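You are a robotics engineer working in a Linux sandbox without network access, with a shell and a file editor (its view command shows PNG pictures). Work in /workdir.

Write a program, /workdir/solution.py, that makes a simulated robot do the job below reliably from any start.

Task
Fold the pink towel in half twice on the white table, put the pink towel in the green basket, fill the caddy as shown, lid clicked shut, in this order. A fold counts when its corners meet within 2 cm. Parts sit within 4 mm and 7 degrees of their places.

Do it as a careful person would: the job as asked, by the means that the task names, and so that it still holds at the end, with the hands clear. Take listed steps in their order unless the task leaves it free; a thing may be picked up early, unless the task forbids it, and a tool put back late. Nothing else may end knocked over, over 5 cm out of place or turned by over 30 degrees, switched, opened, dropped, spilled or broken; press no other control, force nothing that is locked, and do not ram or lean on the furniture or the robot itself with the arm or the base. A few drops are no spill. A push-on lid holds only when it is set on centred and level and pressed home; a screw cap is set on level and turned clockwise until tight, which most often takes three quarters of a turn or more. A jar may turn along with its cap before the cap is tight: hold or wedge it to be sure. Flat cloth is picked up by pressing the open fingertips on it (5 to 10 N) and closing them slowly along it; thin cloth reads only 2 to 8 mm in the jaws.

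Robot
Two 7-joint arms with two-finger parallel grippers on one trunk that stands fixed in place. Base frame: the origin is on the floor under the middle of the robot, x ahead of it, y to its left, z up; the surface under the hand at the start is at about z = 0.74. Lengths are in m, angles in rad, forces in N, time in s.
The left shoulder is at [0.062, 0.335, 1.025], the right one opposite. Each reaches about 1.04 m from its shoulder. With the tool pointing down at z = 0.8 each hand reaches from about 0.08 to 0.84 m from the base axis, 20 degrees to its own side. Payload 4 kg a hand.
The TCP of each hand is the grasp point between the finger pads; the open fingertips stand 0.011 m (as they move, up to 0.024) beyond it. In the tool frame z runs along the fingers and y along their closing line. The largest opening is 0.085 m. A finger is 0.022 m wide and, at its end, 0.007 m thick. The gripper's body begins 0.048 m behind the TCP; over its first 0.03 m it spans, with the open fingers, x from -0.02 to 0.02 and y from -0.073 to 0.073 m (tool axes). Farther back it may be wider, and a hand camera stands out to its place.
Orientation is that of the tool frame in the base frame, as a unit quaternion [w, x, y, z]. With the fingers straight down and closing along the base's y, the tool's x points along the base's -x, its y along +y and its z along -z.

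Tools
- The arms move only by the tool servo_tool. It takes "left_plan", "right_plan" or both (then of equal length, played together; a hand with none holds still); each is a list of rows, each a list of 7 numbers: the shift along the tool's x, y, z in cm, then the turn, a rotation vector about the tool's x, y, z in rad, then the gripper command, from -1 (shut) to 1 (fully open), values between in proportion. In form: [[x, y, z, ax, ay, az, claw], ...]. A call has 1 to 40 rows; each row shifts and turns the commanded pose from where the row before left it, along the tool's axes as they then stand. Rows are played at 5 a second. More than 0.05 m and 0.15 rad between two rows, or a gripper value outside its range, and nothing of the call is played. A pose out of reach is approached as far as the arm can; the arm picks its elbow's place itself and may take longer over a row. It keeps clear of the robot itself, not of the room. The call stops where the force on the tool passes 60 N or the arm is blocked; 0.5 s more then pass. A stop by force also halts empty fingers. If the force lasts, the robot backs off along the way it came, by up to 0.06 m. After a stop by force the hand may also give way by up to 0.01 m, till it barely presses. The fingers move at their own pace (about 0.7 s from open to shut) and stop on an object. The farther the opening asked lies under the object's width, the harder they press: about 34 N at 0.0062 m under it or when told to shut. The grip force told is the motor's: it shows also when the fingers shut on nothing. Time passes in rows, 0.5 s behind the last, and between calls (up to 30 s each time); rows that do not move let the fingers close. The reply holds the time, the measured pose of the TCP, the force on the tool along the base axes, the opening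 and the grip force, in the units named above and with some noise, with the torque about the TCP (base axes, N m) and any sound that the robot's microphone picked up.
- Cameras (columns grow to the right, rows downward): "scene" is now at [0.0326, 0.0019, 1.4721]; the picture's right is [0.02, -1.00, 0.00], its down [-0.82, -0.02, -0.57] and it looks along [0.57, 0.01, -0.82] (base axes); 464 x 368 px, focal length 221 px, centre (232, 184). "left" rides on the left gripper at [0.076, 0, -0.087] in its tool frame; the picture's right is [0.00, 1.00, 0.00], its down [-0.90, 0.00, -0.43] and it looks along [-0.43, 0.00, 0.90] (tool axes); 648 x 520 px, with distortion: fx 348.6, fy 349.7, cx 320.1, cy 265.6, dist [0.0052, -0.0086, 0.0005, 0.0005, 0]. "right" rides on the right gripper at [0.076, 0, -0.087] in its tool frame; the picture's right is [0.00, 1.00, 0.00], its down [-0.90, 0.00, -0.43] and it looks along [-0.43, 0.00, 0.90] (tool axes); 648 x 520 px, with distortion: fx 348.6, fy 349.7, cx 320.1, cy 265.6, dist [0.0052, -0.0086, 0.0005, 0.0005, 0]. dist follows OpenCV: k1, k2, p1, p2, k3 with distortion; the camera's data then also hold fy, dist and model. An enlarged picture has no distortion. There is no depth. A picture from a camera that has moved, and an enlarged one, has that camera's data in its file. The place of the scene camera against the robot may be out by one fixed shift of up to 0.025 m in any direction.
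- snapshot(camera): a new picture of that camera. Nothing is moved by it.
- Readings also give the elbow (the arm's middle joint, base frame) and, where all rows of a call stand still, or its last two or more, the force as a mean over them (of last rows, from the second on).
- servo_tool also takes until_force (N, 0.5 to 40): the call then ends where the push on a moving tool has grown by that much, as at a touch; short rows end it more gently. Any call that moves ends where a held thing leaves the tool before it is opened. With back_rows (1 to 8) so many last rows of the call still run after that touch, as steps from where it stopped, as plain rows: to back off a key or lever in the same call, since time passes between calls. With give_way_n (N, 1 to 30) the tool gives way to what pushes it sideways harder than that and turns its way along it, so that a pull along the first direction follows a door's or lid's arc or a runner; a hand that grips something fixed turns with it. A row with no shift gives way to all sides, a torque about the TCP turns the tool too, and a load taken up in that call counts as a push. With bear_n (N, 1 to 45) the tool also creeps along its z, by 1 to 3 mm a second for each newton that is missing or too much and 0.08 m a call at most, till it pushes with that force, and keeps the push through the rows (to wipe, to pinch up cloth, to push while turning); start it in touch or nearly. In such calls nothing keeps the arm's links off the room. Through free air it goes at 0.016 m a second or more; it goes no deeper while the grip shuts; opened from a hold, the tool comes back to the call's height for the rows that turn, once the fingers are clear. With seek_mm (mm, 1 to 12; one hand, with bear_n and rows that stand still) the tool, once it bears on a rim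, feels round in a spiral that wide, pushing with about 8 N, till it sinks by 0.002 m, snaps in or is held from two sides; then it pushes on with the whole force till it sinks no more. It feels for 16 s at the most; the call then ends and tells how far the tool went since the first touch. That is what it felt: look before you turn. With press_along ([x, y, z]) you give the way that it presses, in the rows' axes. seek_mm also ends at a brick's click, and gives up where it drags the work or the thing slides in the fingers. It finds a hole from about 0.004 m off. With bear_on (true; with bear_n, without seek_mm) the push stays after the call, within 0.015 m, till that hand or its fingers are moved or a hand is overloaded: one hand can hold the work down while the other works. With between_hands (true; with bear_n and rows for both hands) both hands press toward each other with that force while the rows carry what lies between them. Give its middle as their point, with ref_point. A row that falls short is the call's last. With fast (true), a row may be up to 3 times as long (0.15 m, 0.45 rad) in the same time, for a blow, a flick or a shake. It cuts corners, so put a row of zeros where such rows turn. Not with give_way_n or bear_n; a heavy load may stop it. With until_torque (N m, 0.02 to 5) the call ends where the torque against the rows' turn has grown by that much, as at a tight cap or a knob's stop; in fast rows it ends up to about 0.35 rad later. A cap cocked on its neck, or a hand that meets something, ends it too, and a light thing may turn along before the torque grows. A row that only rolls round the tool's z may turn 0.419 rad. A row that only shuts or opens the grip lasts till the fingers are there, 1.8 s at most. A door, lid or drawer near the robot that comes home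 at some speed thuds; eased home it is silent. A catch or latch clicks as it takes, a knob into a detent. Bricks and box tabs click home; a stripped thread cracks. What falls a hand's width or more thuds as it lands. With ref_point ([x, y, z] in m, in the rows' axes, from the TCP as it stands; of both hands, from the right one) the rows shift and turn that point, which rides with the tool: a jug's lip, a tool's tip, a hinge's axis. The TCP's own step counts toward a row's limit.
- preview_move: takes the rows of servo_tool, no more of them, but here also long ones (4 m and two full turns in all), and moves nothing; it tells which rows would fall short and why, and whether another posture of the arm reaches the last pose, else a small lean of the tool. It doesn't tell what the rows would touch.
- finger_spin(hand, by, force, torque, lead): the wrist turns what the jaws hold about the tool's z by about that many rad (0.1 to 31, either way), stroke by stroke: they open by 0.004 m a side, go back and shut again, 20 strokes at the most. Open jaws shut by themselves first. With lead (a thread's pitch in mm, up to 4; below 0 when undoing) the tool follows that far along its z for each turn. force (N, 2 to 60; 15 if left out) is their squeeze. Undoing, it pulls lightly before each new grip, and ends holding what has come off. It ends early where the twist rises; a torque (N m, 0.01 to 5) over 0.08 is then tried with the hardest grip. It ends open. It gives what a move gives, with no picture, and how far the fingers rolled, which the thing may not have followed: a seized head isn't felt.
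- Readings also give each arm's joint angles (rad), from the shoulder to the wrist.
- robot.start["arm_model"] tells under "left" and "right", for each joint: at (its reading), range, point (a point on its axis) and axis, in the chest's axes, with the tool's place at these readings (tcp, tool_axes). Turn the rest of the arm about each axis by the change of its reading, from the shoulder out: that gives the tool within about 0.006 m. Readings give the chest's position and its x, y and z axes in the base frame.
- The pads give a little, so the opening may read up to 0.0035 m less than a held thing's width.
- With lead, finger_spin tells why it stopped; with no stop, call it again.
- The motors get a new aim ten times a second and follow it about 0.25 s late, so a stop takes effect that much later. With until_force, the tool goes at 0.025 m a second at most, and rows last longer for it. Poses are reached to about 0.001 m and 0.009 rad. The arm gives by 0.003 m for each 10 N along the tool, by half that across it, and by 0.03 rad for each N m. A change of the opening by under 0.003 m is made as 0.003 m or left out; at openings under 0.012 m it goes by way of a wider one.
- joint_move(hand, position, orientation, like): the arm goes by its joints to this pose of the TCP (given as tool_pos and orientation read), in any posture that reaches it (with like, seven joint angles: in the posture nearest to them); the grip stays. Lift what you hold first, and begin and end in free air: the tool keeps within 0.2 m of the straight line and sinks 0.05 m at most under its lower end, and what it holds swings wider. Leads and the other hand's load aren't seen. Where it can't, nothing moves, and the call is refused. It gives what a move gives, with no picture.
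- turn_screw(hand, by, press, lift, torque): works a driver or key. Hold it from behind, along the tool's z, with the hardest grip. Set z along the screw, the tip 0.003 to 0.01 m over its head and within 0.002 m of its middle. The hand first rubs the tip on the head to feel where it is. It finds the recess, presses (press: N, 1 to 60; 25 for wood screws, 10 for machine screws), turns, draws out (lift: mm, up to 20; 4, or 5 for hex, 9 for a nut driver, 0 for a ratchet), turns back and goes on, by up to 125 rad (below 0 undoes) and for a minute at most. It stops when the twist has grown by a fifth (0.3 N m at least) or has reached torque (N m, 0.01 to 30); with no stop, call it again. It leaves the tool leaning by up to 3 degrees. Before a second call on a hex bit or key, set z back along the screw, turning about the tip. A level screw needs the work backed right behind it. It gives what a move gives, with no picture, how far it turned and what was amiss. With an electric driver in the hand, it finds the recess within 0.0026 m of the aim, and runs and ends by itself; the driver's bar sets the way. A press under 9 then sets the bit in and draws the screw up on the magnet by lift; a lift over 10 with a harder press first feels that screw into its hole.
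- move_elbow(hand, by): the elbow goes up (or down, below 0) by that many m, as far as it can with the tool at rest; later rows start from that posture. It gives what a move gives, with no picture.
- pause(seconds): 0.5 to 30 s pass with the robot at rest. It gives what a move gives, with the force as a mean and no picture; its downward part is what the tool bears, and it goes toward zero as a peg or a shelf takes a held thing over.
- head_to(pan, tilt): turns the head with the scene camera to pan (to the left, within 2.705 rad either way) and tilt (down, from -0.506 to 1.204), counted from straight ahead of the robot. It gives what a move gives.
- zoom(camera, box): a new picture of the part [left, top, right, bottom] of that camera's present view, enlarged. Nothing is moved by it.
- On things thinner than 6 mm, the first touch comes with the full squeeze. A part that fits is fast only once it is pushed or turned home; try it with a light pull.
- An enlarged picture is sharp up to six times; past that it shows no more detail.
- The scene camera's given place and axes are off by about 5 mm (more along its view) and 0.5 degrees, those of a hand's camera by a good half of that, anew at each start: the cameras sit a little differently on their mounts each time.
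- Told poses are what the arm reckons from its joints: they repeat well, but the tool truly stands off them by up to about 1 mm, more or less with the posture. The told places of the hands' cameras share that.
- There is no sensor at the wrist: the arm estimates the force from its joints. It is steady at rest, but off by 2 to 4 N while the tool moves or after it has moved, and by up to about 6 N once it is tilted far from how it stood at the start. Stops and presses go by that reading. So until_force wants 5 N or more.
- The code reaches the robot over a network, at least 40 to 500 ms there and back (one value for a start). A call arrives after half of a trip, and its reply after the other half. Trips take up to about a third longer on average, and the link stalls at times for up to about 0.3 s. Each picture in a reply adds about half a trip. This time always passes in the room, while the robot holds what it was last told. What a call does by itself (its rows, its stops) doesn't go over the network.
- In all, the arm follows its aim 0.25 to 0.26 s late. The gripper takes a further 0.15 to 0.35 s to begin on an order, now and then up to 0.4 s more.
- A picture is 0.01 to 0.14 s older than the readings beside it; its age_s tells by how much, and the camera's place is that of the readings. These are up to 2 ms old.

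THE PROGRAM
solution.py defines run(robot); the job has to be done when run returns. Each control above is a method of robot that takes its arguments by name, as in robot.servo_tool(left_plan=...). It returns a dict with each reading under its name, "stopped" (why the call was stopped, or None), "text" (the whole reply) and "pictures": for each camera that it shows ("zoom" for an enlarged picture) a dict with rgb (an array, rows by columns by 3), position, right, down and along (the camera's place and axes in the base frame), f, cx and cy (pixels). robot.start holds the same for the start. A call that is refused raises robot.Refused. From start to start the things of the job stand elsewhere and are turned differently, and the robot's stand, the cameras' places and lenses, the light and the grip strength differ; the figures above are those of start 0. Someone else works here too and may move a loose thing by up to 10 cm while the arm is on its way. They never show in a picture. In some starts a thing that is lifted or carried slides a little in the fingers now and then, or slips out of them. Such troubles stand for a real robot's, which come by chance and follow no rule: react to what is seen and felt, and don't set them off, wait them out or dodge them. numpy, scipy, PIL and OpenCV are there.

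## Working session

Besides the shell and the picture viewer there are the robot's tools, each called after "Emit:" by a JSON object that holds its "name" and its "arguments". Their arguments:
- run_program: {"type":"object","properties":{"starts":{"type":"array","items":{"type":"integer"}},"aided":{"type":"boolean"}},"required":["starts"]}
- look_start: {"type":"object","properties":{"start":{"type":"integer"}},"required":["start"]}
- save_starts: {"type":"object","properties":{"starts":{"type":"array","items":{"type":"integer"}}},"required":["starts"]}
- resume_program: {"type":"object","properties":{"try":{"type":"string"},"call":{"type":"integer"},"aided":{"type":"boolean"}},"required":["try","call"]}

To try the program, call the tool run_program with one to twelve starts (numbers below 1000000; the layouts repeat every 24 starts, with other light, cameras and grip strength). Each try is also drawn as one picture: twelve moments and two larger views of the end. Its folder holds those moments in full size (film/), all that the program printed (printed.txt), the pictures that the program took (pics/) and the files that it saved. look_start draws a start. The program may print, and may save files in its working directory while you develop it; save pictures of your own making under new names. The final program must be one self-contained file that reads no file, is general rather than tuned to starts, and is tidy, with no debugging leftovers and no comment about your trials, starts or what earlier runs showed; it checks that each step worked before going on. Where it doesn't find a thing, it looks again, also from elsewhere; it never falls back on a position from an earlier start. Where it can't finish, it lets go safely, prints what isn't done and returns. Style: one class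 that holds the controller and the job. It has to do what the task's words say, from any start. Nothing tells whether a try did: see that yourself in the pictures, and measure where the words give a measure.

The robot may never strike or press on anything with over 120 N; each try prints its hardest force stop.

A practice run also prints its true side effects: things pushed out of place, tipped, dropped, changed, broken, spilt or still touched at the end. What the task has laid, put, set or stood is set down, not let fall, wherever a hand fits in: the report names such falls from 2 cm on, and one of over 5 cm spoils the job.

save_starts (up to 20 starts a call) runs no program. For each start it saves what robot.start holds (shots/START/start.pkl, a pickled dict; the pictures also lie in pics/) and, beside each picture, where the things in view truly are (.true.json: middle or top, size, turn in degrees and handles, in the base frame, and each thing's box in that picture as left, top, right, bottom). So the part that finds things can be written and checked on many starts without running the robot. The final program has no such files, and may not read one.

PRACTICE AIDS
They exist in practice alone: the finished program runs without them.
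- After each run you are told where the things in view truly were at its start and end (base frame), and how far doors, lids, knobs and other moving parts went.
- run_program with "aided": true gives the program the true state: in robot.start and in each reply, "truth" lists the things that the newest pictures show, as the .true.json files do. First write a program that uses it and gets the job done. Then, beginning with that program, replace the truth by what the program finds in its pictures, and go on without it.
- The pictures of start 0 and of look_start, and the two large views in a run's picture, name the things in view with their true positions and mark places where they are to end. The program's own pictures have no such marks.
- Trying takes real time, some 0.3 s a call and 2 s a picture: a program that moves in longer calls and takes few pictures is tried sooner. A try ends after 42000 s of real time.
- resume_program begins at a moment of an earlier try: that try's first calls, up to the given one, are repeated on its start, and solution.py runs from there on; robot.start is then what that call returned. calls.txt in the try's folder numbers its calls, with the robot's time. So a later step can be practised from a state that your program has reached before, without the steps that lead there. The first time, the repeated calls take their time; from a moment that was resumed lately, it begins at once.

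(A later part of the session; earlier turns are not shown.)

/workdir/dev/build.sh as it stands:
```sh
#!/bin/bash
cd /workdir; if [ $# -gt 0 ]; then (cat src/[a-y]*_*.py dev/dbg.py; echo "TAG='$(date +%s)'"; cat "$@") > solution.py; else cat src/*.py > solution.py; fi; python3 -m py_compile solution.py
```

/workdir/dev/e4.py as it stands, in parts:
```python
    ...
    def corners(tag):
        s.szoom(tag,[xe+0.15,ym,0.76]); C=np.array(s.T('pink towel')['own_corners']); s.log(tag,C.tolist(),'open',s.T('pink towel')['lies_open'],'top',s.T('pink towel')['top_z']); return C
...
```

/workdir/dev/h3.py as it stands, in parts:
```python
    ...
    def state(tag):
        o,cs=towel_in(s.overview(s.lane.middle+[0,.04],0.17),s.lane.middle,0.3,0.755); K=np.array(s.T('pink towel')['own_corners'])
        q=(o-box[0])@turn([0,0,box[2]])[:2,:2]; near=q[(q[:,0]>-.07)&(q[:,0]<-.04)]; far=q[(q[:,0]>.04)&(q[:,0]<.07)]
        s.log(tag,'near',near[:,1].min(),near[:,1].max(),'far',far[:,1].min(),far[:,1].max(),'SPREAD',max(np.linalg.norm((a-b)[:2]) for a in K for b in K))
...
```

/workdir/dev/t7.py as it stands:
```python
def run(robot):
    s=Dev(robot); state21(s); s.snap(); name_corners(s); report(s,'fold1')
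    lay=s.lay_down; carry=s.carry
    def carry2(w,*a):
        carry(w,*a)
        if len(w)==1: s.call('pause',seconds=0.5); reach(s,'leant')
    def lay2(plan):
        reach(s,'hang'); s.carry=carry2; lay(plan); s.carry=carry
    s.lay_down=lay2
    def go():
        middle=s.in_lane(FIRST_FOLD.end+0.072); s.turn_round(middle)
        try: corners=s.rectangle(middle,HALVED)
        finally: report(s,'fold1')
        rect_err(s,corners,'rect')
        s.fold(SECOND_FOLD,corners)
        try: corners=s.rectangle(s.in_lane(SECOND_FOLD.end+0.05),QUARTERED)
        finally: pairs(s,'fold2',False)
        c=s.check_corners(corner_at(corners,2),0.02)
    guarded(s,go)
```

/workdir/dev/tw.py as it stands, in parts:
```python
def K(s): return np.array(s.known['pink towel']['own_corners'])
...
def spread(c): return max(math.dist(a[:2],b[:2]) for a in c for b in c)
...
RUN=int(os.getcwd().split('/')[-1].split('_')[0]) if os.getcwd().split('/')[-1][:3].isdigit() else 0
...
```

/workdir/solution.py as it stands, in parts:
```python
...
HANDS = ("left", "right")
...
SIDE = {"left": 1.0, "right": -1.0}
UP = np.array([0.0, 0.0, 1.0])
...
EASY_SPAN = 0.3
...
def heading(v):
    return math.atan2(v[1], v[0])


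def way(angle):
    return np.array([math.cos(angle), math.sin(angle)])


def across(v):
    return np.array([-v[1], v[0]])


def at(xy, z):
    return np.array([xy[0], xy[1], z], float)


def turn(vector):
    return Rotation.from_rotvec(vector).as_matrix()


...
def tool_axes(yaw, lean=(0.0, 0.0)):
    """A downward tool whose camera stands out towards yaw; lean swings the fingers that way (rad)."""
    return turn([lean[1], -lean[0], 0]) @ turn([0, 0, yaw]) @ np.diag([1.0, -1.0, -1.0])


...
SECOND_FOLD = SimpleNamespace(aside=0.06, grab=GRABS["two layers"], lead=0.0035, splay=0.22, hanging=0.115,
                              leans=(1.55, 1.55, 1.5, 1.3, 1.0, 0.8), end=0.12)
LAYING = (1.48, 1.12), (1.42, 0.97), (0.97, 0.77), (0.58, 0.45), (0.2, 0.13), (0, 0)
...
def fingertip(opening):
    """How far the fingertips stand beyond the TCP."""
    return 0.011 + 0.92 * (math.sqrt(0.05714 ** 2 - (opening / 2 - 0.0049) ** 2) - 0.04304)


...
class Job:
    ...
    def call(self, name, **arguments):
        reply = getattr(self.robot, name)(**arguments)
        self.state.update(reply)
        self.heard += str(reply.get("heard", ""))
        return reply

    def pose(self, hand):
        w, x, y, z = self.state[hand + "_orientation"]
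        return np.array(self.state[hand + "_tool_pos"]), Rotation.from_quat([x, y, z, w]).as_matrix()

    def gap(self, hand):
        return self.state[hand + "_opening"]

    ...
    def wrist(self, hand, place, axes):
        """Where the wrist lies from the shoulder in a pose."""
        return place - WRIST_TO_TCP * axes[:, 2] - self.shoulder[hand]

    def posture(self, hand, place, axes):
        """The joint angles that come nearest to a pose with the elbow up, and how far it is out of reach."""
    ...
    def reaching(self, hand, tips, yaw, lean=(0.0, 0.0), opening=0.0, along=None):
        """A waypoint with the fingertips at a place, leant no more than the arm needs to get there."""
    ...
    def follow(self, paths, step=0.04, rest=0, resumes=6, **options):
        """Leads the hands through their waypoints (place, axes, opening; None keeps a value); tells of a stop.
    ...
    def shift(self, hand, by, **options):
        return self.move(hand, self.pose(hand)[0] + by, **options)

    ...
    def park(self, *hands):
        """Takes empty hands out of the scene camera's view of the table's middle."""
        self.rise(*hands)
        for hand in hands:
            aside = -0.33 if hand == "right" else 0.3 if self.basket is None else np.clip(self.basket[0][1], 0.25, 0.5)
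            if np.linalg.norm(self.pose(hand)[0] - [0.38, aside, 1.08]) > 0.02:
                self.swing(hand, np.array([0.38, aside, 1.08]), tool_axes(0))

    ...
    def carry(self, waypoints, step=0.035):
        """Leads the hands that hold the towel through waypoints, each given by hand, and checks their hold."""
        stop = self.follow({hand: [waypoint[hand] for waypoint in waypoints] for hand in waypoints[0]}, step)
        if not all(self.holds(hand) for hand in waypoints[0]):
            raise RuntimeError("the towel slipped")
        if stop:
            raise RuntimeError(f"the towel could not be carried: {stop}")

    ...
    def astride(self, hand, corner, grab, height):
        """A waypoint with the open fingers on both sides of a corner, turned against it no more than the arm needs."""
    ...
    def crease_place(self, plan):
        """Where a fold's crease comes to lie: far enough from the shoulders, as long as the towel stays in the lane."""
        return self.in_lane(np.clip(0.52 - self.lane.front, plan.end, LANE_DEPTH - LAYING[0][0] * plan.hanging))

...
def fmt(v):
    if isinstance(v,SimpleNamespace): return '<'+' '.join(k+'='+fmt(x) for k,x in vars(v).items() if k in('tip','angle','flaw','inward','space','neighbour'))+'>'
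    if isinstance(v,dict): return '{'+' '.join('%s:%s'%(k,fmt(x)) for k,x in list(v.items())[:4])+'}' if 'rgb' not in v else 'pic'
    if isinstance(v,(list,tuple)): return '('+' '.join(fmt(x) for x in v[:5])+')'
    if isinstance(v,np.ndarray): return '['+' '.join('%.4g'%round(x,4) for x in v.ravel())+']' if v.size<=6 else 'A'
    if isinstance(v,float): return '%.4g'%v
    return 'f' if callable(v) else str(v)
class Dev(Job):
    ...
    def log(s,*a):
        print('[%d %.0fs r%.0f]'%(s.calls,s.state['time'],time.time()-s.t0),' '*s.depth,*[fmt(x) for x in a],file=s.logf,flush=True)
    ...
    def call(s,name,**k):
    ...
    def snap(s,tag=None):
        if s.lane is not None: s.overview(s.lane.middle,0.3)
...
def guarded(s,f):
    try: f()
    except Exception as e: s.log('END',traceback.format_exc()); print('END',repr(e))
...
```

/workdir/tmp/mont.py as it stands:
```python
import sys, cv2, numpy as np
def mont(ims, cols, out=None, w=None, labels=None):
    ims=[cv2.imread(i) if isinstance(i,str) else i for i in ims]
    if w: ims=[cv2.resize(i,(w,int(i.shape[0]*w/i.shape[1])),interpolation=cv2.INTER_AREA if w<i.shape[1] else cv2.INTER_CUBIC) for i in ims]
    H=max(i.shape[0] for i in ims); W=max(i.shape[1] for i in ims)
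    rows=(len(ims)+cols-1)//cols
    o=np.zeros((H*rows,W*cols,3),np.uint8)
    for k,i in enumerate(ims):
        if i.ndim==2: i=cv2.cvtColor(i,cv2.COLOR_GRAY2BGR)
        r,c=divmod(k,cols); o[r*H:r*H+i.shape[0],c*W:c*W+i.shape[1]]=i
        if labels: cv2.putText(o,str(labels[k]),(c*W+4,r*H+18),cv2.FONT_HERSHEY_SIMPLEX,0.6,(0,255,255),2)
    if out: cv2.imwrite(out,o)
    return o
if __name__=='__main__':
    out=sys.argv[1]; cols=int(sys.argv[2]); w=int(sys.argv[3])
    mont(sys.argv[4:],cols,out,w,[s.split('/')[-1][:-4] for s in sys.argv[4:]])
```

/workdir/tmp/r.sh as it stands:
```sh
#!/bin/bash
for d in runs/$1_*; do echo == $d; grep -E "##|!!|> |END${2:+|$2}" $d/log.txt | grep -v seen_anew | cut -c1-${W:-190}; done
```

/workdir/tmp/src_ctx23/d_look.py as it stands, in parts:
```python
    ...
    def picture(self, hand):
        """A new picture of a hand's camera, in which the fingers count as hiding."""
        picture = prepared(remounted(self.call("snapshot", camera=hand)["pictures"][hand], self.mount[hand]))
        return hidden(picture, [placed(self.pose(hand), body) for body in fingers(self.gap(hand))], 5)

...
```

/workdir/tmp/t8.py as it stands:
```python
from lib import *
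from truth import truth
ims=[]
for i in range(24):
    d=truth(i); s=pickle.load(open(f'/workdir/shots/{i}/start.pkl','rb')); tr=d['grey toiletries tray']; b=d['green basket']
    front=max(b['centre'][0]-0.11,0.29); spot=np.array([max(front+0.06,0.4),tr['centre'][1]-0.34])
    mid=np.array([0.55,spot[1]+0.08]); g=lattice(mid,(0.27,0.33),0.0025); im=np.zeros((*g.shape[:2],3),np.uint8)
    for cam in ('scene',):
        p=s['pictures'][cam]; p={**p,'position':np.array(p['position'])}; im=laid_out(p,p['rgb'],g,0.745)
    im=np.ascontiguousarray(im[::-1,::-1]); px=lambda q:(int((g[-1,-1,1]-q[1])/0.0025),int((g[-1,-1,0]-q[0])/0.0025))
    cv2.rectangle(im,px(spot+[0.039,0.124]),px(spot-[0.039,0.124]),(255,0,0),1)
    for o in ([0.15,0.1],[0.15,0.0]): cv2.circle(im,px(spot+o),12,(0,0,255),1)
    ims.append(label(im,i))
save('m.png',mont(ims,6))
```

```bash
cd /workdir && cat > dev/p1.py <<'EOF'
def state20(s):
    s.lane=SimpleNamespace(left=.2131,right=-.1879,front=.3505,middle=np.array([.5005,.0131])); s.basket=(np.array([.4597,.3402]),np.array([.2186,.249]),-.0244)
    return np.array([[0.3897,0.0925],[0.4059,-0.0818],[0.6658,-0.0576],[0.6496,0.1166]])
def name_half(s):
    c=K(s); o=np.argsort(-c[:,0]); a=min(o[:2],key=lambda i:c[i,2]); s.ids=[a,3-a,3-(a^1),a^1]
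def show(s,tag):
    s.snap(); A,D,C,B=K(s)[s.ids]; m=lambda v:fmt((v*1000).round())
    s.log('##',tag,'A-D',m(A-D),'B-C',m(B-C),'B-A',m(B-A),'C-D',m(C-D),'spread %.0f'%(1000*spread(K(s))),'gaps',[s.gap(h) for h in HANDS],'F',[round(s.state[h+'_force'][2]) for h in HANDS],'z',[round(1000*(s.tips(h)[2]-.74),1) for h in HANDS])
def fold2(s,corners,aside={'left':.06,'right':.06},width={'left':.06,'right':.06},depth=.738,force=14,order=None,raise_first=0.0,lean=-.22,ease=0.0,lead=None):
    plan=SECOND_FOLD; hands=list(aside); end=s.crease_place(plan); lead=plan.lead if lead is None else lead
    grabs={h:SimpleNamespace(**{**vars(plan.grab),'width':width[h],'depth':depth,'force':force,'ease':ease,'leans':{h:lean}}) for h in hands}
    def poses(middle,ahead,ln):
        yaws={h:ahead+SIDE[h]*math.pi/2 for h in hands}
        tips={h:middle+at(aside[h]*way(yaws[h]),0) for h in hands}
        out={h:s.reaching(h,tips[h],yaws[h],lean*way(yaws[h]),along=way(yaws[h])) for h in hands}
        for l in np.arange(0.05,ln+0.01,0.05):
            axes={h:tool_axes(yaws[h],l*way(ahead))@turn([0,lean,0]) for h in hands}
            le={h:(tips[h]-fingertip(0)*axes[h][:,2],axes[h],0.0) for h in hands}
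            if min(np.linalg.norm(s.wrist(h,*le[h][:2])) for h in hands)<EASY_SPAN: break
            if max(s.posture(h,*le[h][:2])[1] for h in hands)<=0: out=le
        return out
    path=[poses(at(end+[b*plan.hanging,0],0.755+u*plan.hanging),0.0,l) for (b,u),l in zip(LAYING,plan.leans)]
    ahead=heading(corners[2:].mean(0)-corners[:2].mean(0)); middle=corners.mean(0)+lead*way(ahead)
    out={h:SIDE[h]*across(way(ahead)) for h in hands}
    spots={h:SimpleNamespace(tip=middle+aside[h]*out[h],inward=out[h]) for h in hands}
    for h in HANDS:
        if h not in hands: s.shift(h,[0,SIDE[h]*0.1,0.1]); s.park(h)
    s.follow({h:[s.astride(h,spots[h],grabs[h],0.035)] for h in hands})
    for n,group in enumerate(order or [hands]):
        if n:
            A,D,C,B=K(s)[s.ids]; used=0.255-math.dist(A[:2],B[:2]); h=group[0]
            grabs[h].width=max(0.03,width[h]-used*0.9); s.log('## used',used,'width',grabs[h].width)
            s.follow({h:[s.astride(h,spots[h],grabs[h],0.035)] for h in group})
        s.follow({h:[s.astride(h,spots[h],grabs[h],0)] for h in group},step=0.005,until_force=force)
        w={h:grabs[h].width for h in group}; starts={h:s.pose(h) for h in group}; count=round((max(w.values())-0.011)/0.005)
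        paths={}
        for h,(place,axes) in starts.items():
            ops=[*np.linspace(w[h],0.012,count+1)[1:],0.0,0.0,0.0]
            paths[h]=[(place-(fingertip(lag)-fingertip(w[h]))*axes[:,2]-1e-4*i*axes[:,0]+ease*UP,None,o) for i,(lag,o) in enumerate(zip([w[h]]*2+ops,ops))]
        for first in range(0,count+3,7):
            s.follow({h:p[first:first+7] for h,p in paths.items()},rest=2*(first+7>=count+3))
        show(s,'gathered')
        if order and n==0 and raise_first: s.shift(group[0],raise_first*UP,step=0.01); show(s,'raised')
    s.carry([poses(at(middle,z),ahead,0.0) for z in (0.8,0.78+plan.hanging)]+path[:1],0.02)
    s.call('pause',seconds=1.0); show(s,'hanging')
    s.carry(path[1:],0.02); show(s,'laid')
    starts={h:s.pose(h) for h in hands}
    s.follow({h:[(place+(0.006+1e-4*row)*UP,None,s.gap(h)+0.022) for row in range(3)]+[(place-0.05*axes[:,2],None,None)] for h,(place,axes) in starts.items()},step=0.01)
    s.snap(); show(s,'FINAL')
VARIANTS={
 80:dict(depth=.731,force=28),
 81:dict(order=[['left'],['right']]),
 82:dict(aside={'left':0.0},width={'left':.06}),
 83:dict(aside={'left':.06,'right':.072},width={'left':.072,'right':.072}),
}
def run(robot):
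    s=Dev(robot); corners=state20(s)
    def job():
        s.snap(); name_half(s); show(s,'start'); s.log('## variant',RUN,str(VARIANTS[RUN])); fold2(s,corners,**VARIANTS[RUN])
    guarded(s,job)
EOF
dev/build.sh dev/tw.py dev/p1.py && grep -n "RUN=" solution.py && grep -h "variant\|RUN" runs/075*/log.txt runs/06[1-3]*/log.txt | head -5; grep -n "RUN" dev/t8.py dev/t7.py dev/dr2.py | head -5
```

```text
1969:RUN=int(os.getcwd().split('/')[-1].split('_')[0]) if os.getcwd().split('/')[-1][:3].isdigit() else 0
```

```bash
cd /workdir && grep -n "getcwd\|RUN\|runs" dev/*.py | cut -c1-220 | head -20
```

```text
dev/e4.py:2:    s=Dev(robot); V=variant(); s.log('variant',V,os.getcwd())
dev/e6.py:51:    s=C(robot); N=int(os.getcwd().split('start')[-1]); s.setup(); xe,ym=s.xe,s.ym
dev/h3.py:1:RUN=int(os.getcwd().split('/')[-1].split('_')[0]) if os.getcwd().split('/')[-1][:3].isdigit() else 0
dev/h3.py:3:    s=Dev(robot); s.log('cwd',os.getcwd(),RUN)
dev/h3.py:39:    guarded(s,V[(RUN-27)%len(V)])
dev/h5.py:1:RUN=int(os.getcwd().split('/')[-1].split('_')[0]) if os.getcwd().split('/')[-1][:3].isdigit() else 0
dev/h5.py:35:    guarded(s,lambda:flip(s,**V[(RUN-31)%len(V)]))
dev/h7.py:1:RUN=int(os.getcwd().split('/')[-1].split('_')[0]) if os.getcwd().split('/')[-1][:3].isdigit() else 0
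dev/k1.py:3:    s=Dev(robot); n=int(os.getcwd().split('start')[-1]) if 'start' in os.getcwd() else s.layout
dev/p1.py:59:        s.snap(); name_half(s); show(s,'start'); s.log('## variant',RUN,str(VARIANTS[RUN])); fold2(s,corners,**VARIANTS[RUN])
dev/t2.py:5:        d,w,lean=VARS[(RUN-64)%len(VARS)]; s.log('## var',d,w,lean)
dev/tw.py:11:RUN=int(os.getcwd().split('/')[-1].split('_')[0]) if os.getcwd().split('/')[-1][:3].isdigit() else 0
```

Emit:
{"name": "resume_program", "arguments": {"try": "079_start20", "call": 119, "aided": true}}

```text
start 20: the program ran to its end; ended at 332 s after 16 calls; force stops 0; side effects: none; picture: runs/080_start20/film.png
truly, at the start (base frame, m): pink towel middle [0.47, 0.005, 0.76], its own corners [[0.494, 0.112, 0.743], [0.397, 0.062, 0.743], [0.414, -0.121, 0.743], [0.58, -0.093, 0.779]], 40% lying open; white table top [0.73, -0.31, 0.74], turned -90.0 degrees; green basket top [0.462, 0.342, 0.744], turned -91.0 degrees; wash caddy middle [0.582, 0.01, 0.758], turned 114.0 degrees; blue soap dish middle [0.426, -0.259, 0.754], turned -88.0 degrees; yellow soap middle [0.43, -0.372, 0.757], turned -88.0 degrees; red tooth mug middle [0.608, -0.283, 0.788], turned -92.0 degrees; toothpaste tube middle [0.51, -0.371, 0.806], turned -88.0 degrees; wooden comb middle [0.579, -0.368, 0.819], turned -88.0 degrees; orange toothbrush middle [0.633, -0.382, 0.833], turned -88.0 degrees; soap dish lid middle [0.516, -0.256, 0.755], turned -88.0 degrees; grey toiletries tray middle [0.523, -0.31, 0.762], turned -88.0 degrees; green basket middle [0.462, 0.342, 0.76], turned -91.0 degrees
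truly, at the end (base frame, m): pink towel middle [0.56, 0.011, 0.751], its own corners [[0.618, -0.074, 0.743], [0.609, -0.067, 0.758], [0.633, -0.053, 0.757], [0.63, -0.07, 0.749]], 28% lying open; green basket top [0.462, 0.342, 0.744], turned -91.0 degrees; wash caddy middle [0.421, -0.649, 0.758], turned -90.0 degrees; blue soap dish middle [0.426, -0.259, 0.754], turned -88.0 degrees; yellow soap middle [0.43, -0.372, 0.757], turned -88.0 degrees; toothpaste tube middle [0.51, -0.371, 0.806], turned -88.0 degrees; green basket middle [0.462, 0.342, 0.76], turned -91.0 degrees; grey toiletries tray middle [0.523, -0.31, 0.762], turned -88.0 degrees; wash caddy leaflet middle [0.887, -0.082, 0.873], turned -97.0 degrees
```

```bash
cd /workdir; W=220 tmp/r.sh 080
```

```text
== runs/080_start20
[3 308s r3]  ## start A-D [4 6 -3] B-C [5 5 -8] B-A [-254 -25 1] C-D [-255 -24 6] spread 261 gaps (0.0605 0.0609) F (2 1) z (35.5 35.6)
[3 308s r3]  ## variant 80 {'depth': 0.731, 'force': 28}
[8 319s r177]  ## gathered A-D [7 5 -4] B-C [5 4 -6] B-A [-210 -20 1] C-D [-208 -19 3] spread 216 gaps (0.0109 0.0123) F (27 25) z (6.9 6.9)
[11 326s r304]  ## hanging A-D [8 14 -36] B-C [6 4 1] B-A [-14 -16 -6] C-D [-12 -6 -43] spread 28 gaps (0.0084 0.0088) F (5 -2) z (125.5 125.8)
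[13 330s r371]  ## laid A-D [24 14 -1] B-C [11 4 5] B-A [-3 -17 -8] C-D [10 -7 -14] spread 28 gaps (0.008 0.0084) F (4 4) z (15.1 15.2)
[16 332s r407]  ## FINAL A-D [24 14 -1] B-C [12 4 6] B-A [-3 -17 -8] C-D [9 -7 -15] spread 28 gaps (0.0301 0.0301) F (4 -1) z (52.8 52)
```

```bash
cd /workdir && python3 - <<'EOF'
s=open('dev/p1.py').read()
s=s.replace("        if n:\n","        if n and group[0]=='right':\n")
a=s.index('VARIANTS={'); b=s.index('def run(robot)')
s=s[:a]+"""VARIANTS={
 81:dict(aside={'left':.08,'right':.072}),
 82:dict(aside={'left':.06,'right':.072},order=[['right'],['left']]),
 83:dict(aside={'right':.068},width={'right':.06}),
}
"""+s[b:]
open('dev/p1.py','w').write(s)
EOF
dev/build.sh dev/tw.py dev/p1.py && echo ok
```

```text
ok
```

Emit:
{"name": "resume_program", "arguments": {"try": "079_start20", "call": 119, "aided": true}}

```text
start 20: the program ran to its end; ended at 332 s after 16 calls; force stops 0; side effects: none; picture: runs/081_start20/film.png
truly, at the start (base frame, m): pink towel middle [0.47, 0.005, 0.76], its own corners [[0.494, 0.112, 0.743], [0.397, 0.062, 0.743], [0.414, -0.121, 0.743], [0.58, -0.093, 0.779]], 40% lying open; white table top [0.73, -0.31, 0.74], turned -90.0 degrees; green basket top [0.462, 0.342, 0.744], turned -91.0 degrees; wash caddy middle [0.582, 0.01, 0.758], turned 114.0 degrees; blue soap dish middle [0.426, -0.259, 0.754], turned -88.0 degrees; yellow soap middle [0.43, -0.372, 0.757], turned -88.0 degrees; red tooth mug middle [0.608, -0.283, 0.788], turned -92.0 degrees; toothpaste tube middle [0.51, -0.371, 0.806], turned -88.0 degrees; wooden comb middle [0.579, -0.368, 0.819], turned -88.0 degrees; orange toothbrush middle [0.633, -0.382, 0.833], turned -88.0 degrees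; soap dish lid middle [0.516, -0.256, 0.755], turned -88.0 degrees; grey toiletries tray middle [0.523, -0.31, 0.762], turned -88.0 degrees; green basket middle [0.462, 0.342, 0.76], turned -91.0 degrees
truly, at the end (base frame, m): pink towel middle [0.557, 0.011, 0.752], its own corners [[0.616, -0.071, 0.743], [0.607, -0.068, 0.755], [0.633, -0.047, 0.758], [0.628, -0.067, 0.75]], 28% lying open; white table top [0.73, -0.31, 0.74], turned -90.0 degrees; wash caddy middle [0.421, -0.649, 0.758], turned -90.0 degrees; blue soap dish middle [0.426, -0.259, 0.754], turned -88.0 degrees; yellow soap middle [0.43, -0.372, 0.757], turned -88.0 degrees; red tooth mug middle [0.608, -0.283, 0.788], turned -92.0 degrees; toothpaste tube middle [0.51, -0.371, 0.806], turned -88.0 degrees; wooden comb middle [0.579, -0.368, 0.819], turned -88.0 degrees; soap dish lid middle [0.516, -0.256, 0.755], turned -88.0 degrees; green basket middle [0.462, 0.342, 0.76], turned -91.0 degrees; grey toiletries tray middle [0.523, -0.31, 0.762], turned -88.0 degrees; wash caddy leaflet middle [0.887, -0.082, 0.873], turned -97.0 degrees
```

Emit:
{"name": "resume_program", "arguments": {"try": "079_start20", "call": 119, "aided": true}}

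```text
start 20: the program ran to its end; ended at 338 s after 20 calls; force stops 0; side effects: none; picture: runs/082_start20/film.png
truly, at the start (base frame, m): pink towel middle [0.47, 0.005, 0.76], its own corners [[0.494, 0.112, 0.743], [0.397, 0.062, 0.743], [0.414, -0.121, 0.743], [0.58, -0.093, 0.779]], 40% lying open; white table top [0.73, -0.31, 0.74], turned -90.0 degrees; green basket top [0.462, 0.342, 0.744], turned -91.0 degrees; wash caddy middle [0.582, 0.01, 0.758], turned 114.0 degrees; blue soap dish middle [0.426, -0.259, 0.754], turned -88.0 degrees; yellow soap middle [0.43, -0.372, 0.757], turned -88.0 degrees; red tooth mug middle [0.608, -0.283, 0.788], turned -92.0 degrees; toothpaste tube middle [0.51, -0.371, 0.806], turned -88.0 degrees; wooden comb middle [0.579, -0.368, 0.819], turned -88.0 degrees; orange toothbrush middle [0.633, -0.382, 0.833], turned -88.0 degrees; soap dish lid middle [0.516, -0.256, 0.755], turned -88.0 degrees; grey toiletries tray middle [0.523, -0.31, 0.762], turned -88.0 degrees; green basket middle [0.462, 0.342, 0.76], turned -91.0 degrees
truly, at the end (base frame, m): pink towel middle [0.561, 0.015, 0.751], its own corners [[0.624, -0.063, 0.743], [0.609, -0.069, 0.754], [0.637, -0.054, 0.755], [0.63, -0.058, 0.749]], 28% lying open; blue soap dish middle [0.426, -0.259, 0.754], turned -88.0 degrees; yellow soap middle [0.43, -0.372, 0.757], turned -88.0 degrees; red tooth mug middle [0.608, -0.283, 0.788], turned -92.0 degrees; toothpaste tube middle [0.51, -0.371, 0.806], turned -88.0 degrees; wooden comb middle [0.579, -0.368, 0.819], turned -88.0 degrees; soap dish lid middle [0.516, -0.256, 0.755], turned -88.0 degrees; grey toiletries tray middle [0.523, -0.31, 0.762], turned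 -88.0 degrees; green basket middle [0.462, 0.342, 0.76], turned -91.0 degrees; wash caddy leaflet middle [0.887, -0.082, 0.873], turned -97.0 degrees
```

```bash
cd /workdir; W=220 tmp/r.sh 081;  W=220 tmp/r.sh 082
```

```text
== runs/081_start20
[3 308s r3]  ## start A-D [4 6 -3] B-C [5 5 -8] B-A [-254 -25 1] C-D [-255 -24 6] spread 261 gaps (0.0605 0.0609) F (2 1) z (35.5 35.6)
[3 308s r3]  ## variant 81 {'aside': {'left': 0.08, 'right': 0.072}}
[8 318s r91]  ## gathered A-D [7 6 -4] B-C [3 2 -6] B-A [-211 -25 1] C-D [-207 -21 3] spread 216 gaps (0.0077 0.0119) F (10 12) z (4.1 6.5)
[11 325s r172]  ## hanging A-D [-5 19 -41] B-C [6 5 4] B-A [-12 -20 -4] C-D [-23 -6 -49] spread 31 gaps (0.0077 0.0088) F (5 -1) z (138.2 135)
[13 329s r223]  ## laid A-D [27 21 3] B-C [12 5 7] B-A [-5 -20 -8] C-D [10 -4 -12] spread 34 gaps (0.0077 0.0066) F (4 2) z (15.7 14.9)
[16 331s r250]  ## FINAL A-D [26 21 3] B-C [12 4 7] B-A [-5 -20 -8] C-D [9 -3 -12] spread 33 gaps (0.0297 0.0287) F (3 0) z (54 53.9)
== runs/082_start20
[3 308s r3]  ## start A-D [4 6 -3] B-C [5 5 -8] B-A [-254 -25 1] C-D [-255 -24 6] spread 261 gaps (0.0605 0.0609) F (2 1) z (35.5 35.6)
[3 308s r3]  ## variant 82 {'aside': {'left': 0.06, 'right': 0.072}, 'order': [['right'], ['left']]}
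[8 317s r84]  ## gathered A-D [6 4 -4] B-C [3 5 -6] B-A [-203 -20 1] C-D [-200 -21 3] spread 208 gaps (0.0605 0.0115) F (2 11) z (36.1 6.2)
[12 324s r199]  ## gathered A-D [5 5 -4] B-C [4 5 -6] B-A [-204 -19 1] C-D [-203 -19 3] spread 209 gaps (0.0105 0.0115) F (16 13) z (7.8 6.1)
[15 332s r318]  ## hanging A-D [11 17 -36] B-C [7 7 2] B-A [-21 -4 -7] C-D [-17 6 -45] spread 30 gaps (0.0091 0.008) F (4 -2) z (134.6 135.5)
[17 335s r370]  ## laid A-D [27 15 0] B-C [6 5 6] B-A [-6 -4 -6] C-D [15 6 -12] spread 31 gaps (0.0088 0.0073) F (6 3) z (15.1 15.2)
[20 338s r391]  ## FINAL A-D [28 15 1] B-C [6 5 6] B-A [-7 -4 -6] C-D [15 6 -11] spread 32 gaps (0.0308 0.029) F (4 0) z (51.8 52.2)
```

```bash
cd /workdir && python3 - <<'EOF'
s=open('dev/p1.py').read()
s=s.replace("plan=SECOND_FOLD; hands=list(aside);","lean=lean if isinstance(lean,dict) else {h:lean for h in HANDS}; plan=SECOND_FOLD; hands=list(aside);")
s=s.replace("'leans':{h:lean}","'leans':lean").replace("yaws[h],lean*way(yaws[h])","yaws[h],lean[h]*way(yaws[h])").replace("turn([0,lean,0])","turn([0,lean[h],0])")
s=s.replace("s.call('pause',seconds=1.0); show(s,'hanging')","s.call('pause',seconds=1.0); show(s,'hanging'); s.picture('right')")
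a=s.index('VARIANTS={'); b=s.index('def run(robot)')
s=s[:a]+"""VARIANTS={
 83:dict(depth=.7445,force=5),
 84:dict(aside={'left':.06,'right':.066},width={'left':.074,'right':.074}),
 85:dict(aside={'right':.066},width={'right':.06}),
}
"""+s[b:]
open('dev/p1.py','w').write(s)
EOF
dev/build.sh dev/tw.py dev/p1.py && echo ok
```

```text
ok
```

Emit:
{"name": "resume_program", "arguments": {"try": "079_start20", "call": 119, "aided": true}}

```text
start 20: the program ran to its end; ended at 333 s after 17 calls; force stops 0; side effects: none; picture: runs/083_start20/film.png
truly, at the start (base frame, m): pink towel middle [0.47, 0.005, 0.76], its own corners [[0.494, 0.112, 0.743], [0.397, 0.062, 0.743], [0.414, -0.121, 0.743], [0.58, -0.093, 0.779]], 40% lying open; white table top [0.73, -0.31, 0.74], turned -90.0 degrees; green basket top [0.462, 0.342, 0.744], turned -91.0 degrees; wash caddy middle [0.582, 0.01, 0.758], turned 114.0 degrees; blue soap dish middle [0.426, -0.259, 0.754], turned -88.0 degrees; yellow soap middle [0.43, -0.372, 0.757], turned -88.0 degrees; red tooth mug middle [0.608, -0.283, 0.788], turned -92.0 degrees; toothpaste tube middle [0.51, -0.371, 0.806], turned -88.0 degrees; wooden comb middle [0.579, -0.368, 0.819], turned -88.0 degrees; orange toothbrush middle [0.633, -0.382, 0.833], turned -88.0 degrees; soap dish lid middle [0.516, -0.256, 0.755], turned -88.0 degrees; grey toiletries tray middle [0.523, -0.31, 0.762], turned -88.0 degrees; green basket middle [0.462, 0.342, 0.76], turned -91.0 degrees
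truly, at the end (base frame, m): pink towel middle [0.56, 0.01, 0.752], its own corners [[0.608, -0.079, 0.743], [0.615, -0.065, 0.758], [0.632, -0.053, 0.754], [0.631, -0.07, 0.743]], 30% lying open; blue soap dish middle [0.426, -0.259, 0.754], turned -88.0 degrees; yellow soap middle [0.43, -0.372, 0.757], turned -88.0 degrees; red tooth mug middle [0.608, -0.283, 0.788], turned -92.0 degrees; toothpaste tube middle [0.51, -0.371, 0.806], turned -88.0 degrees; wooden comb middle [0.579, -0.368, 0.819], turned -88.0 degrees; soap dish lid middle [0.516, -0.256, 0.755], turned -88.0 degrees; green basket middle [0.462, 0.342, 0.76], turned -91.0 degrees; grey toiletries tray middle [0.523, -0.31, 0.762], turned -88.0 degrees; wash caddy leaflet middle [0.887, -0.082, 0.873], turned -97.0 degrees
```

Emit:
{"name": "resume_program", "arguments": {"try": "079_start20", "call": 119, "aided": true}}

```text
start 20: the program ran to its end; ended at 333 s after 18 calls; force stops 0; side effects: none; picture: runs/084_start20/film.png
truly, at the start (base frame, m): pink towel middle [0.47, 0.005, 0.76], its own corners [[0.494, 0.112, 0.743], [0.397, 0.062, 0.743], [0.414, -0.121, 0.743], [0.58, -0.093, 0.779]], 40% lying open; white table top [0.73, -0.31, 0.74], turned -90.0 degrees; green basket top [0.462, 0.342, 0.744], turned -91.0 degrees; wash caddy middle [0.582, 0.01, 0.758], turned 114.0 degrees; blue soap dish middle [0.426, -0.259, 0.754], turned -88.0 degrees; yellow soap middle [0.43, -0.372, 0.757], turned -88.0 degrees; red tooth mug middle [0.608, -0.283, 0.788], turned -92.0 degrees; toothpaste tube middle [0.51, -0.371, 0.806], turned -88.0 degrees; wooden comb middle [0.579, -0.368, 0.819], turned -88.0 degrees; orange toothbrush middle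 [0.633, -0.382, 0.833], turned -88.0 degrees; soap dish lid middle [0.516, -0.256, 0.755], turned -88.0 degrees; grey toiletries tray middle [0.523, -0.31, 0.762], turned -88.0 degrees; green basket middle [0.462, 0.342, 0.76], turned -91.0 degrees
truly, at the end (base frame, m): pink towel middle [0.556, 0.011, 0.752], its own corners [[0.609, -0.068, 0.743], [0.601, -0.077, 0.756], [0.635, -0.06, 0.749], [0.62, -0.062, 0.746]], 29% lying open; blue soap dish middle [0.426, -0.259, 0.754], turned -88.0 degrees; yellow soap middle [0.43, -0.372, 0.757], turned -88.0 degrees; red tooth mug middle [0.608, -0.283, 0.788], turned -92.0 degrees; toothpaste tube middle [0.51, -0.371, 0.806], turned -88.0 degrees; wooden comb middle [0.579, -0.368, 0.819], turned -88.0 degrees; soap dish lid middle [0.516, -0.256, 0.755], turned -88.0 degrees; green basket middle [0.462, 0.342, 0.76], turned -91.0 degrees; grey toiletries tray middle [0.523, -0.31, 0.762], turned -88.0 degrees; wash caddy leaflet middle [0.887, -0.082, 0.873], turned -97.0 degrees
```

Emit:
{"name": "resume_program", "arguments": {"try": "079_start20", "call": 119, "aided": true}}

```text
start 20: the program ran to its end; ended at 341 s after 20 calls; force stops 0; side effects: none; picture: runs/085_start20/film.png
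truly, at the start (base frame, m): pink towel middle [0.47, 0.005, 0.76], its own corners [[0.494, 0.112, 0.743], [0.397, 0.062, 0.743], [0.414, -0.121, 0.743], [0.58, -0.093, 0.779]], 40% lying open; white table top [0.73, -0.31, 0.74], turned -90.0 degrees; green basket top [0.462, 0.342, 0.744], turned -91.0 degrees; wash caddy middle [0.582, 0.01, 0.758], turned 114.0 degrees; blue soap dish middle [0.426, -0.259, 0.754], turned -88.0 degrees; yellow soap middle [0.43, -0.372, 0.757], turned -88.0 degrees; red tooth mug middle [0.608, -0.283, 0.788], turned -92.0 degrees; toothpaste tube middle [0.51, -0.371, 0.806], turned -88.0 degrees; wooden comb middle [0.579, -0.368, 0.819], turned -88.0 degrees; orange toothbrush middle [0.633, -0.382, 0.833], turned -88.0 degrees; soap dish lid middle [0.516, -0.256, 0.755], turned -88.0 degrees; grey toiletries tray middle [0.523, -0.31, 0.762], turned -88.0 degrees; green basket middle [0.462, 0.342, 0.76], turned -91.0 degrees
truly, at the end (base frame, m): pink towel middle [0.581, -0.024, 0.758], its own corners [[0.618, -0.096, 0.745], [0.59, -0.107, 0.755], [0.624, -0.106, 0.764], [0.625, -0.1, 0.758]], 25% lying open; green basket top [0.462, 0.342, 0.744], turned -91.0 degrees; wash caddy middle [0.421, -0.649, 0.758], turned -90.0 degrees; blue soap dish middle [0.426, -0.259, 0.754], turned -88.0 degrees; yellow soap middle [0.43, -0.372, 0.757], turned -88.0 degrees; red tooth mug middle [0.608, -0.283, 0.788], turned -92.0 degrees; toothpaste tube middle [0.51, -0.371, 0.806], turned -88.0 degrees; wooden comb middle [0.579, -0.368, 0.819], turned -88.0 degrees; soap dish lid middle [0.516, -0.256, 0.755], turned -88.0 degrees; grey toiletries tray middle [0.523, -0.31, 0.762], turned -88.0 degrees; green basket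 middle [0.462, 0.342, 0.76], turned -91.0 degrees; wash caddy leaflet middle [0.887, -0.082, 0.873], turned -97.0 degrees
```

```bash
cd /workdir; for r in 083 084 085; do W=220 tmp/r.sh $r; done; ls runs/08[345]*/my
```

```text
== runs/083_start20
[3 308s r3]  ## start A-D [4 6 -3] B-C [5 5 -8] B-A [-254 -25 1] C-D [-255 -24 6] spread 261 gaps (0.0605 0.0609) F (2 1) z (35.5 35.6)
[3 308s r3]  ## variant 83 {'depth': 0.7445, 'force': 5}
[5 312s r20]  > servo_tool stopped in row 8 (right hand): the force on the tool changed by as much as was asked; the commanded pose now l
[8 318s r110]  ## gathered A-D [3 5 -4] B-C [3 4 -7] B-A [-193 -21 1] C-D [-193 -20 4] spread 198 gaps (0.0112 0.0088) F (4 5) z (9.8 10.5)
[11 326s r230]  ## hanging A-D [-3 10 -32] B-C [16 7 0] B-A [-15 -19 -4] C-D [-34 -16 -36] spread 40 gaps (0.0084 0.008) F (4 -2) z (143.2 140.1)
[14 330s r280]  ## laid A-D [17 12 -4] B-C [23 9 0] B-A [-1 -17 -11] C-D [-7 -14 -15] spread 35 gaps (0.0077 0.0077) F (6 2) z (16.3 16.3)
[17 333s r304]  ## FINAL A-D [17 12 -4] B-C [23 9 0] B-A [-1 -17 -11] C-D [-7 -14 -15] spread 35 gaps (0.0297 0.0297) F (4 0) z (53.1 52.5)
== runs/084_start20
[3 308s r3]  ## start A-D [4 6 -3] B-C [5 5 -8] B-A [-254 -25 1] C-D [-255 -24 6] spread 261 gaps (0.0605 0.0609) F (2 1) z (35.5 35.6)
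[3 308s r3]  ## variant 84 {'aside': {'left': 0.06, 'right': 0.066}, 'width': {'left': 0.074, 'right': 0.074}}
[9 320s r148]  ## gathered A-D [7 4 -5] B-C [4 4 -7] B-A [-193 -18 1] C-D [-190 -18 3] spread 198 gaps (0.0112 0.0105) F (16 16) z (6.5 6.9)
[12 327s r266]  ## hanging A-D [4 13 -49] B-C [15 8 4] B-A [-41 -1 -22] C-D [-52 4 -75] spread 57 gaps (0.0091 0.008) F (5 -1) z (133.3 133.7)
[15 331s r329]  ## laid A-D [35 17 -7] B-C [11 7 3] B-A [-15 -2 -3] C-D [9 8 -13] spread 39 gaps (0.0091 0.0077) F (7 2) z (16.6 17.7)
[18 333s r356]  ## FINAL A-D [34 17 -7] B-C [11 6 3] B-A [-15 -2 -3] C-D [8 9 -13] spread 38 gaps (0.0311 0.0297) F (4 -1) z (51.7 53.2)
== runs/085_start20
[3 308s r3]  ## start A-D [4 6 -3] B-C [5 5 -8] B-A [-254 -25 1] C-D [-255 -24 6] spread 261 gaps (0.0605 0.0609) F (2 1) z (35.5 35.6)
[3 308s r3]  ## variant 85 {'aside': {'right': 0.066}, 'width': {'right': 0.06}}
[8 321s r47]  > servo_tool stopped in row 8 (right hand): the force on the tool changed by as much as was asked; the commanded pose now l
[11 328s r127]  ## gathered A-D [11 5 -4] B-C [2 6 -6] B-A [-208 -22 1] C-D [-199 -23 3] spread 212 gaps (0.0605 0.0115) F (1 5) z (321.4 8)
[14 334s r199]  ## hanging A-D [10 6 -40] B-C [6 7 1] B-A [-11 -8 -3] C-D [-7 -9 -44] spread 23 gaps (0.0605 0.0115) F (1 -1) z (321.4 142.1)
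[17 338s r242]  ## laid A-D [34 0 9] B-C [5 -6 13] B-A [2 6 -6] C-D [31 12 -10] spread 36 gaps (0.0605 0.0115) F (1 0) z (321.5 15)
[20 340s r260]  ## FINAL A-D [34 1 9] B-C [7 -4 13] B-A [1 6 -6] C-D [28 11 -10] spread 36 gaps (0.0605 0.0336) F (1 0) z (321.4 48.8)
runs/083_start20/my:
002_snap.pkl
002_snap.png
003_snap.pkl
003_snap.png
008_snap.pkl
008_snap.png
011_snap.pkl
011_snap.png
012_fold2.pkl
012_fold2.png
014_snap.pkl
014_snap.png
016_snap.pkl
016_snap.png
017_snap.pkl
017_snap.png

runs/084_start20/my:
002_snap.pkl
002_snap.png
003_snap.pkl
003_snap.png
009_snap.pkl
009_snap.png
012_snap.pkl
012_snap.png
013_fold2.pkl
013_fold2.png
015_snap.pkl
015_snap.png
017_snap.pkl
017_snap.png
018_snap.pkl
018_snap.png

runs/085_start20/my:
002_snap.pkl
002_snap.png
003_snap.pkl
003_snap.png
011_snap.pkl
011_snap.png
014_snap.pkl
014_snap.png
015_fold2.pkl
015_fold2.png
017_snap.pkl
017_snap.png
019_snap.pkl
019_snap.png
020_snap.pkl
020_snap.png
```

```bash
cd /workdir && python3 tmp/mont.py tmp/m.png 3 560 runs/085_start20/my/011_snap.png runs/085_start20/my/014_snap.png runs/085_start20/my/015_fold2.png runs/085_start20/my/020_snap.png runs/083_start20/my/012_fold2.png runs/083_start20/my/017_snap.png
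```

```text
(no output)
```

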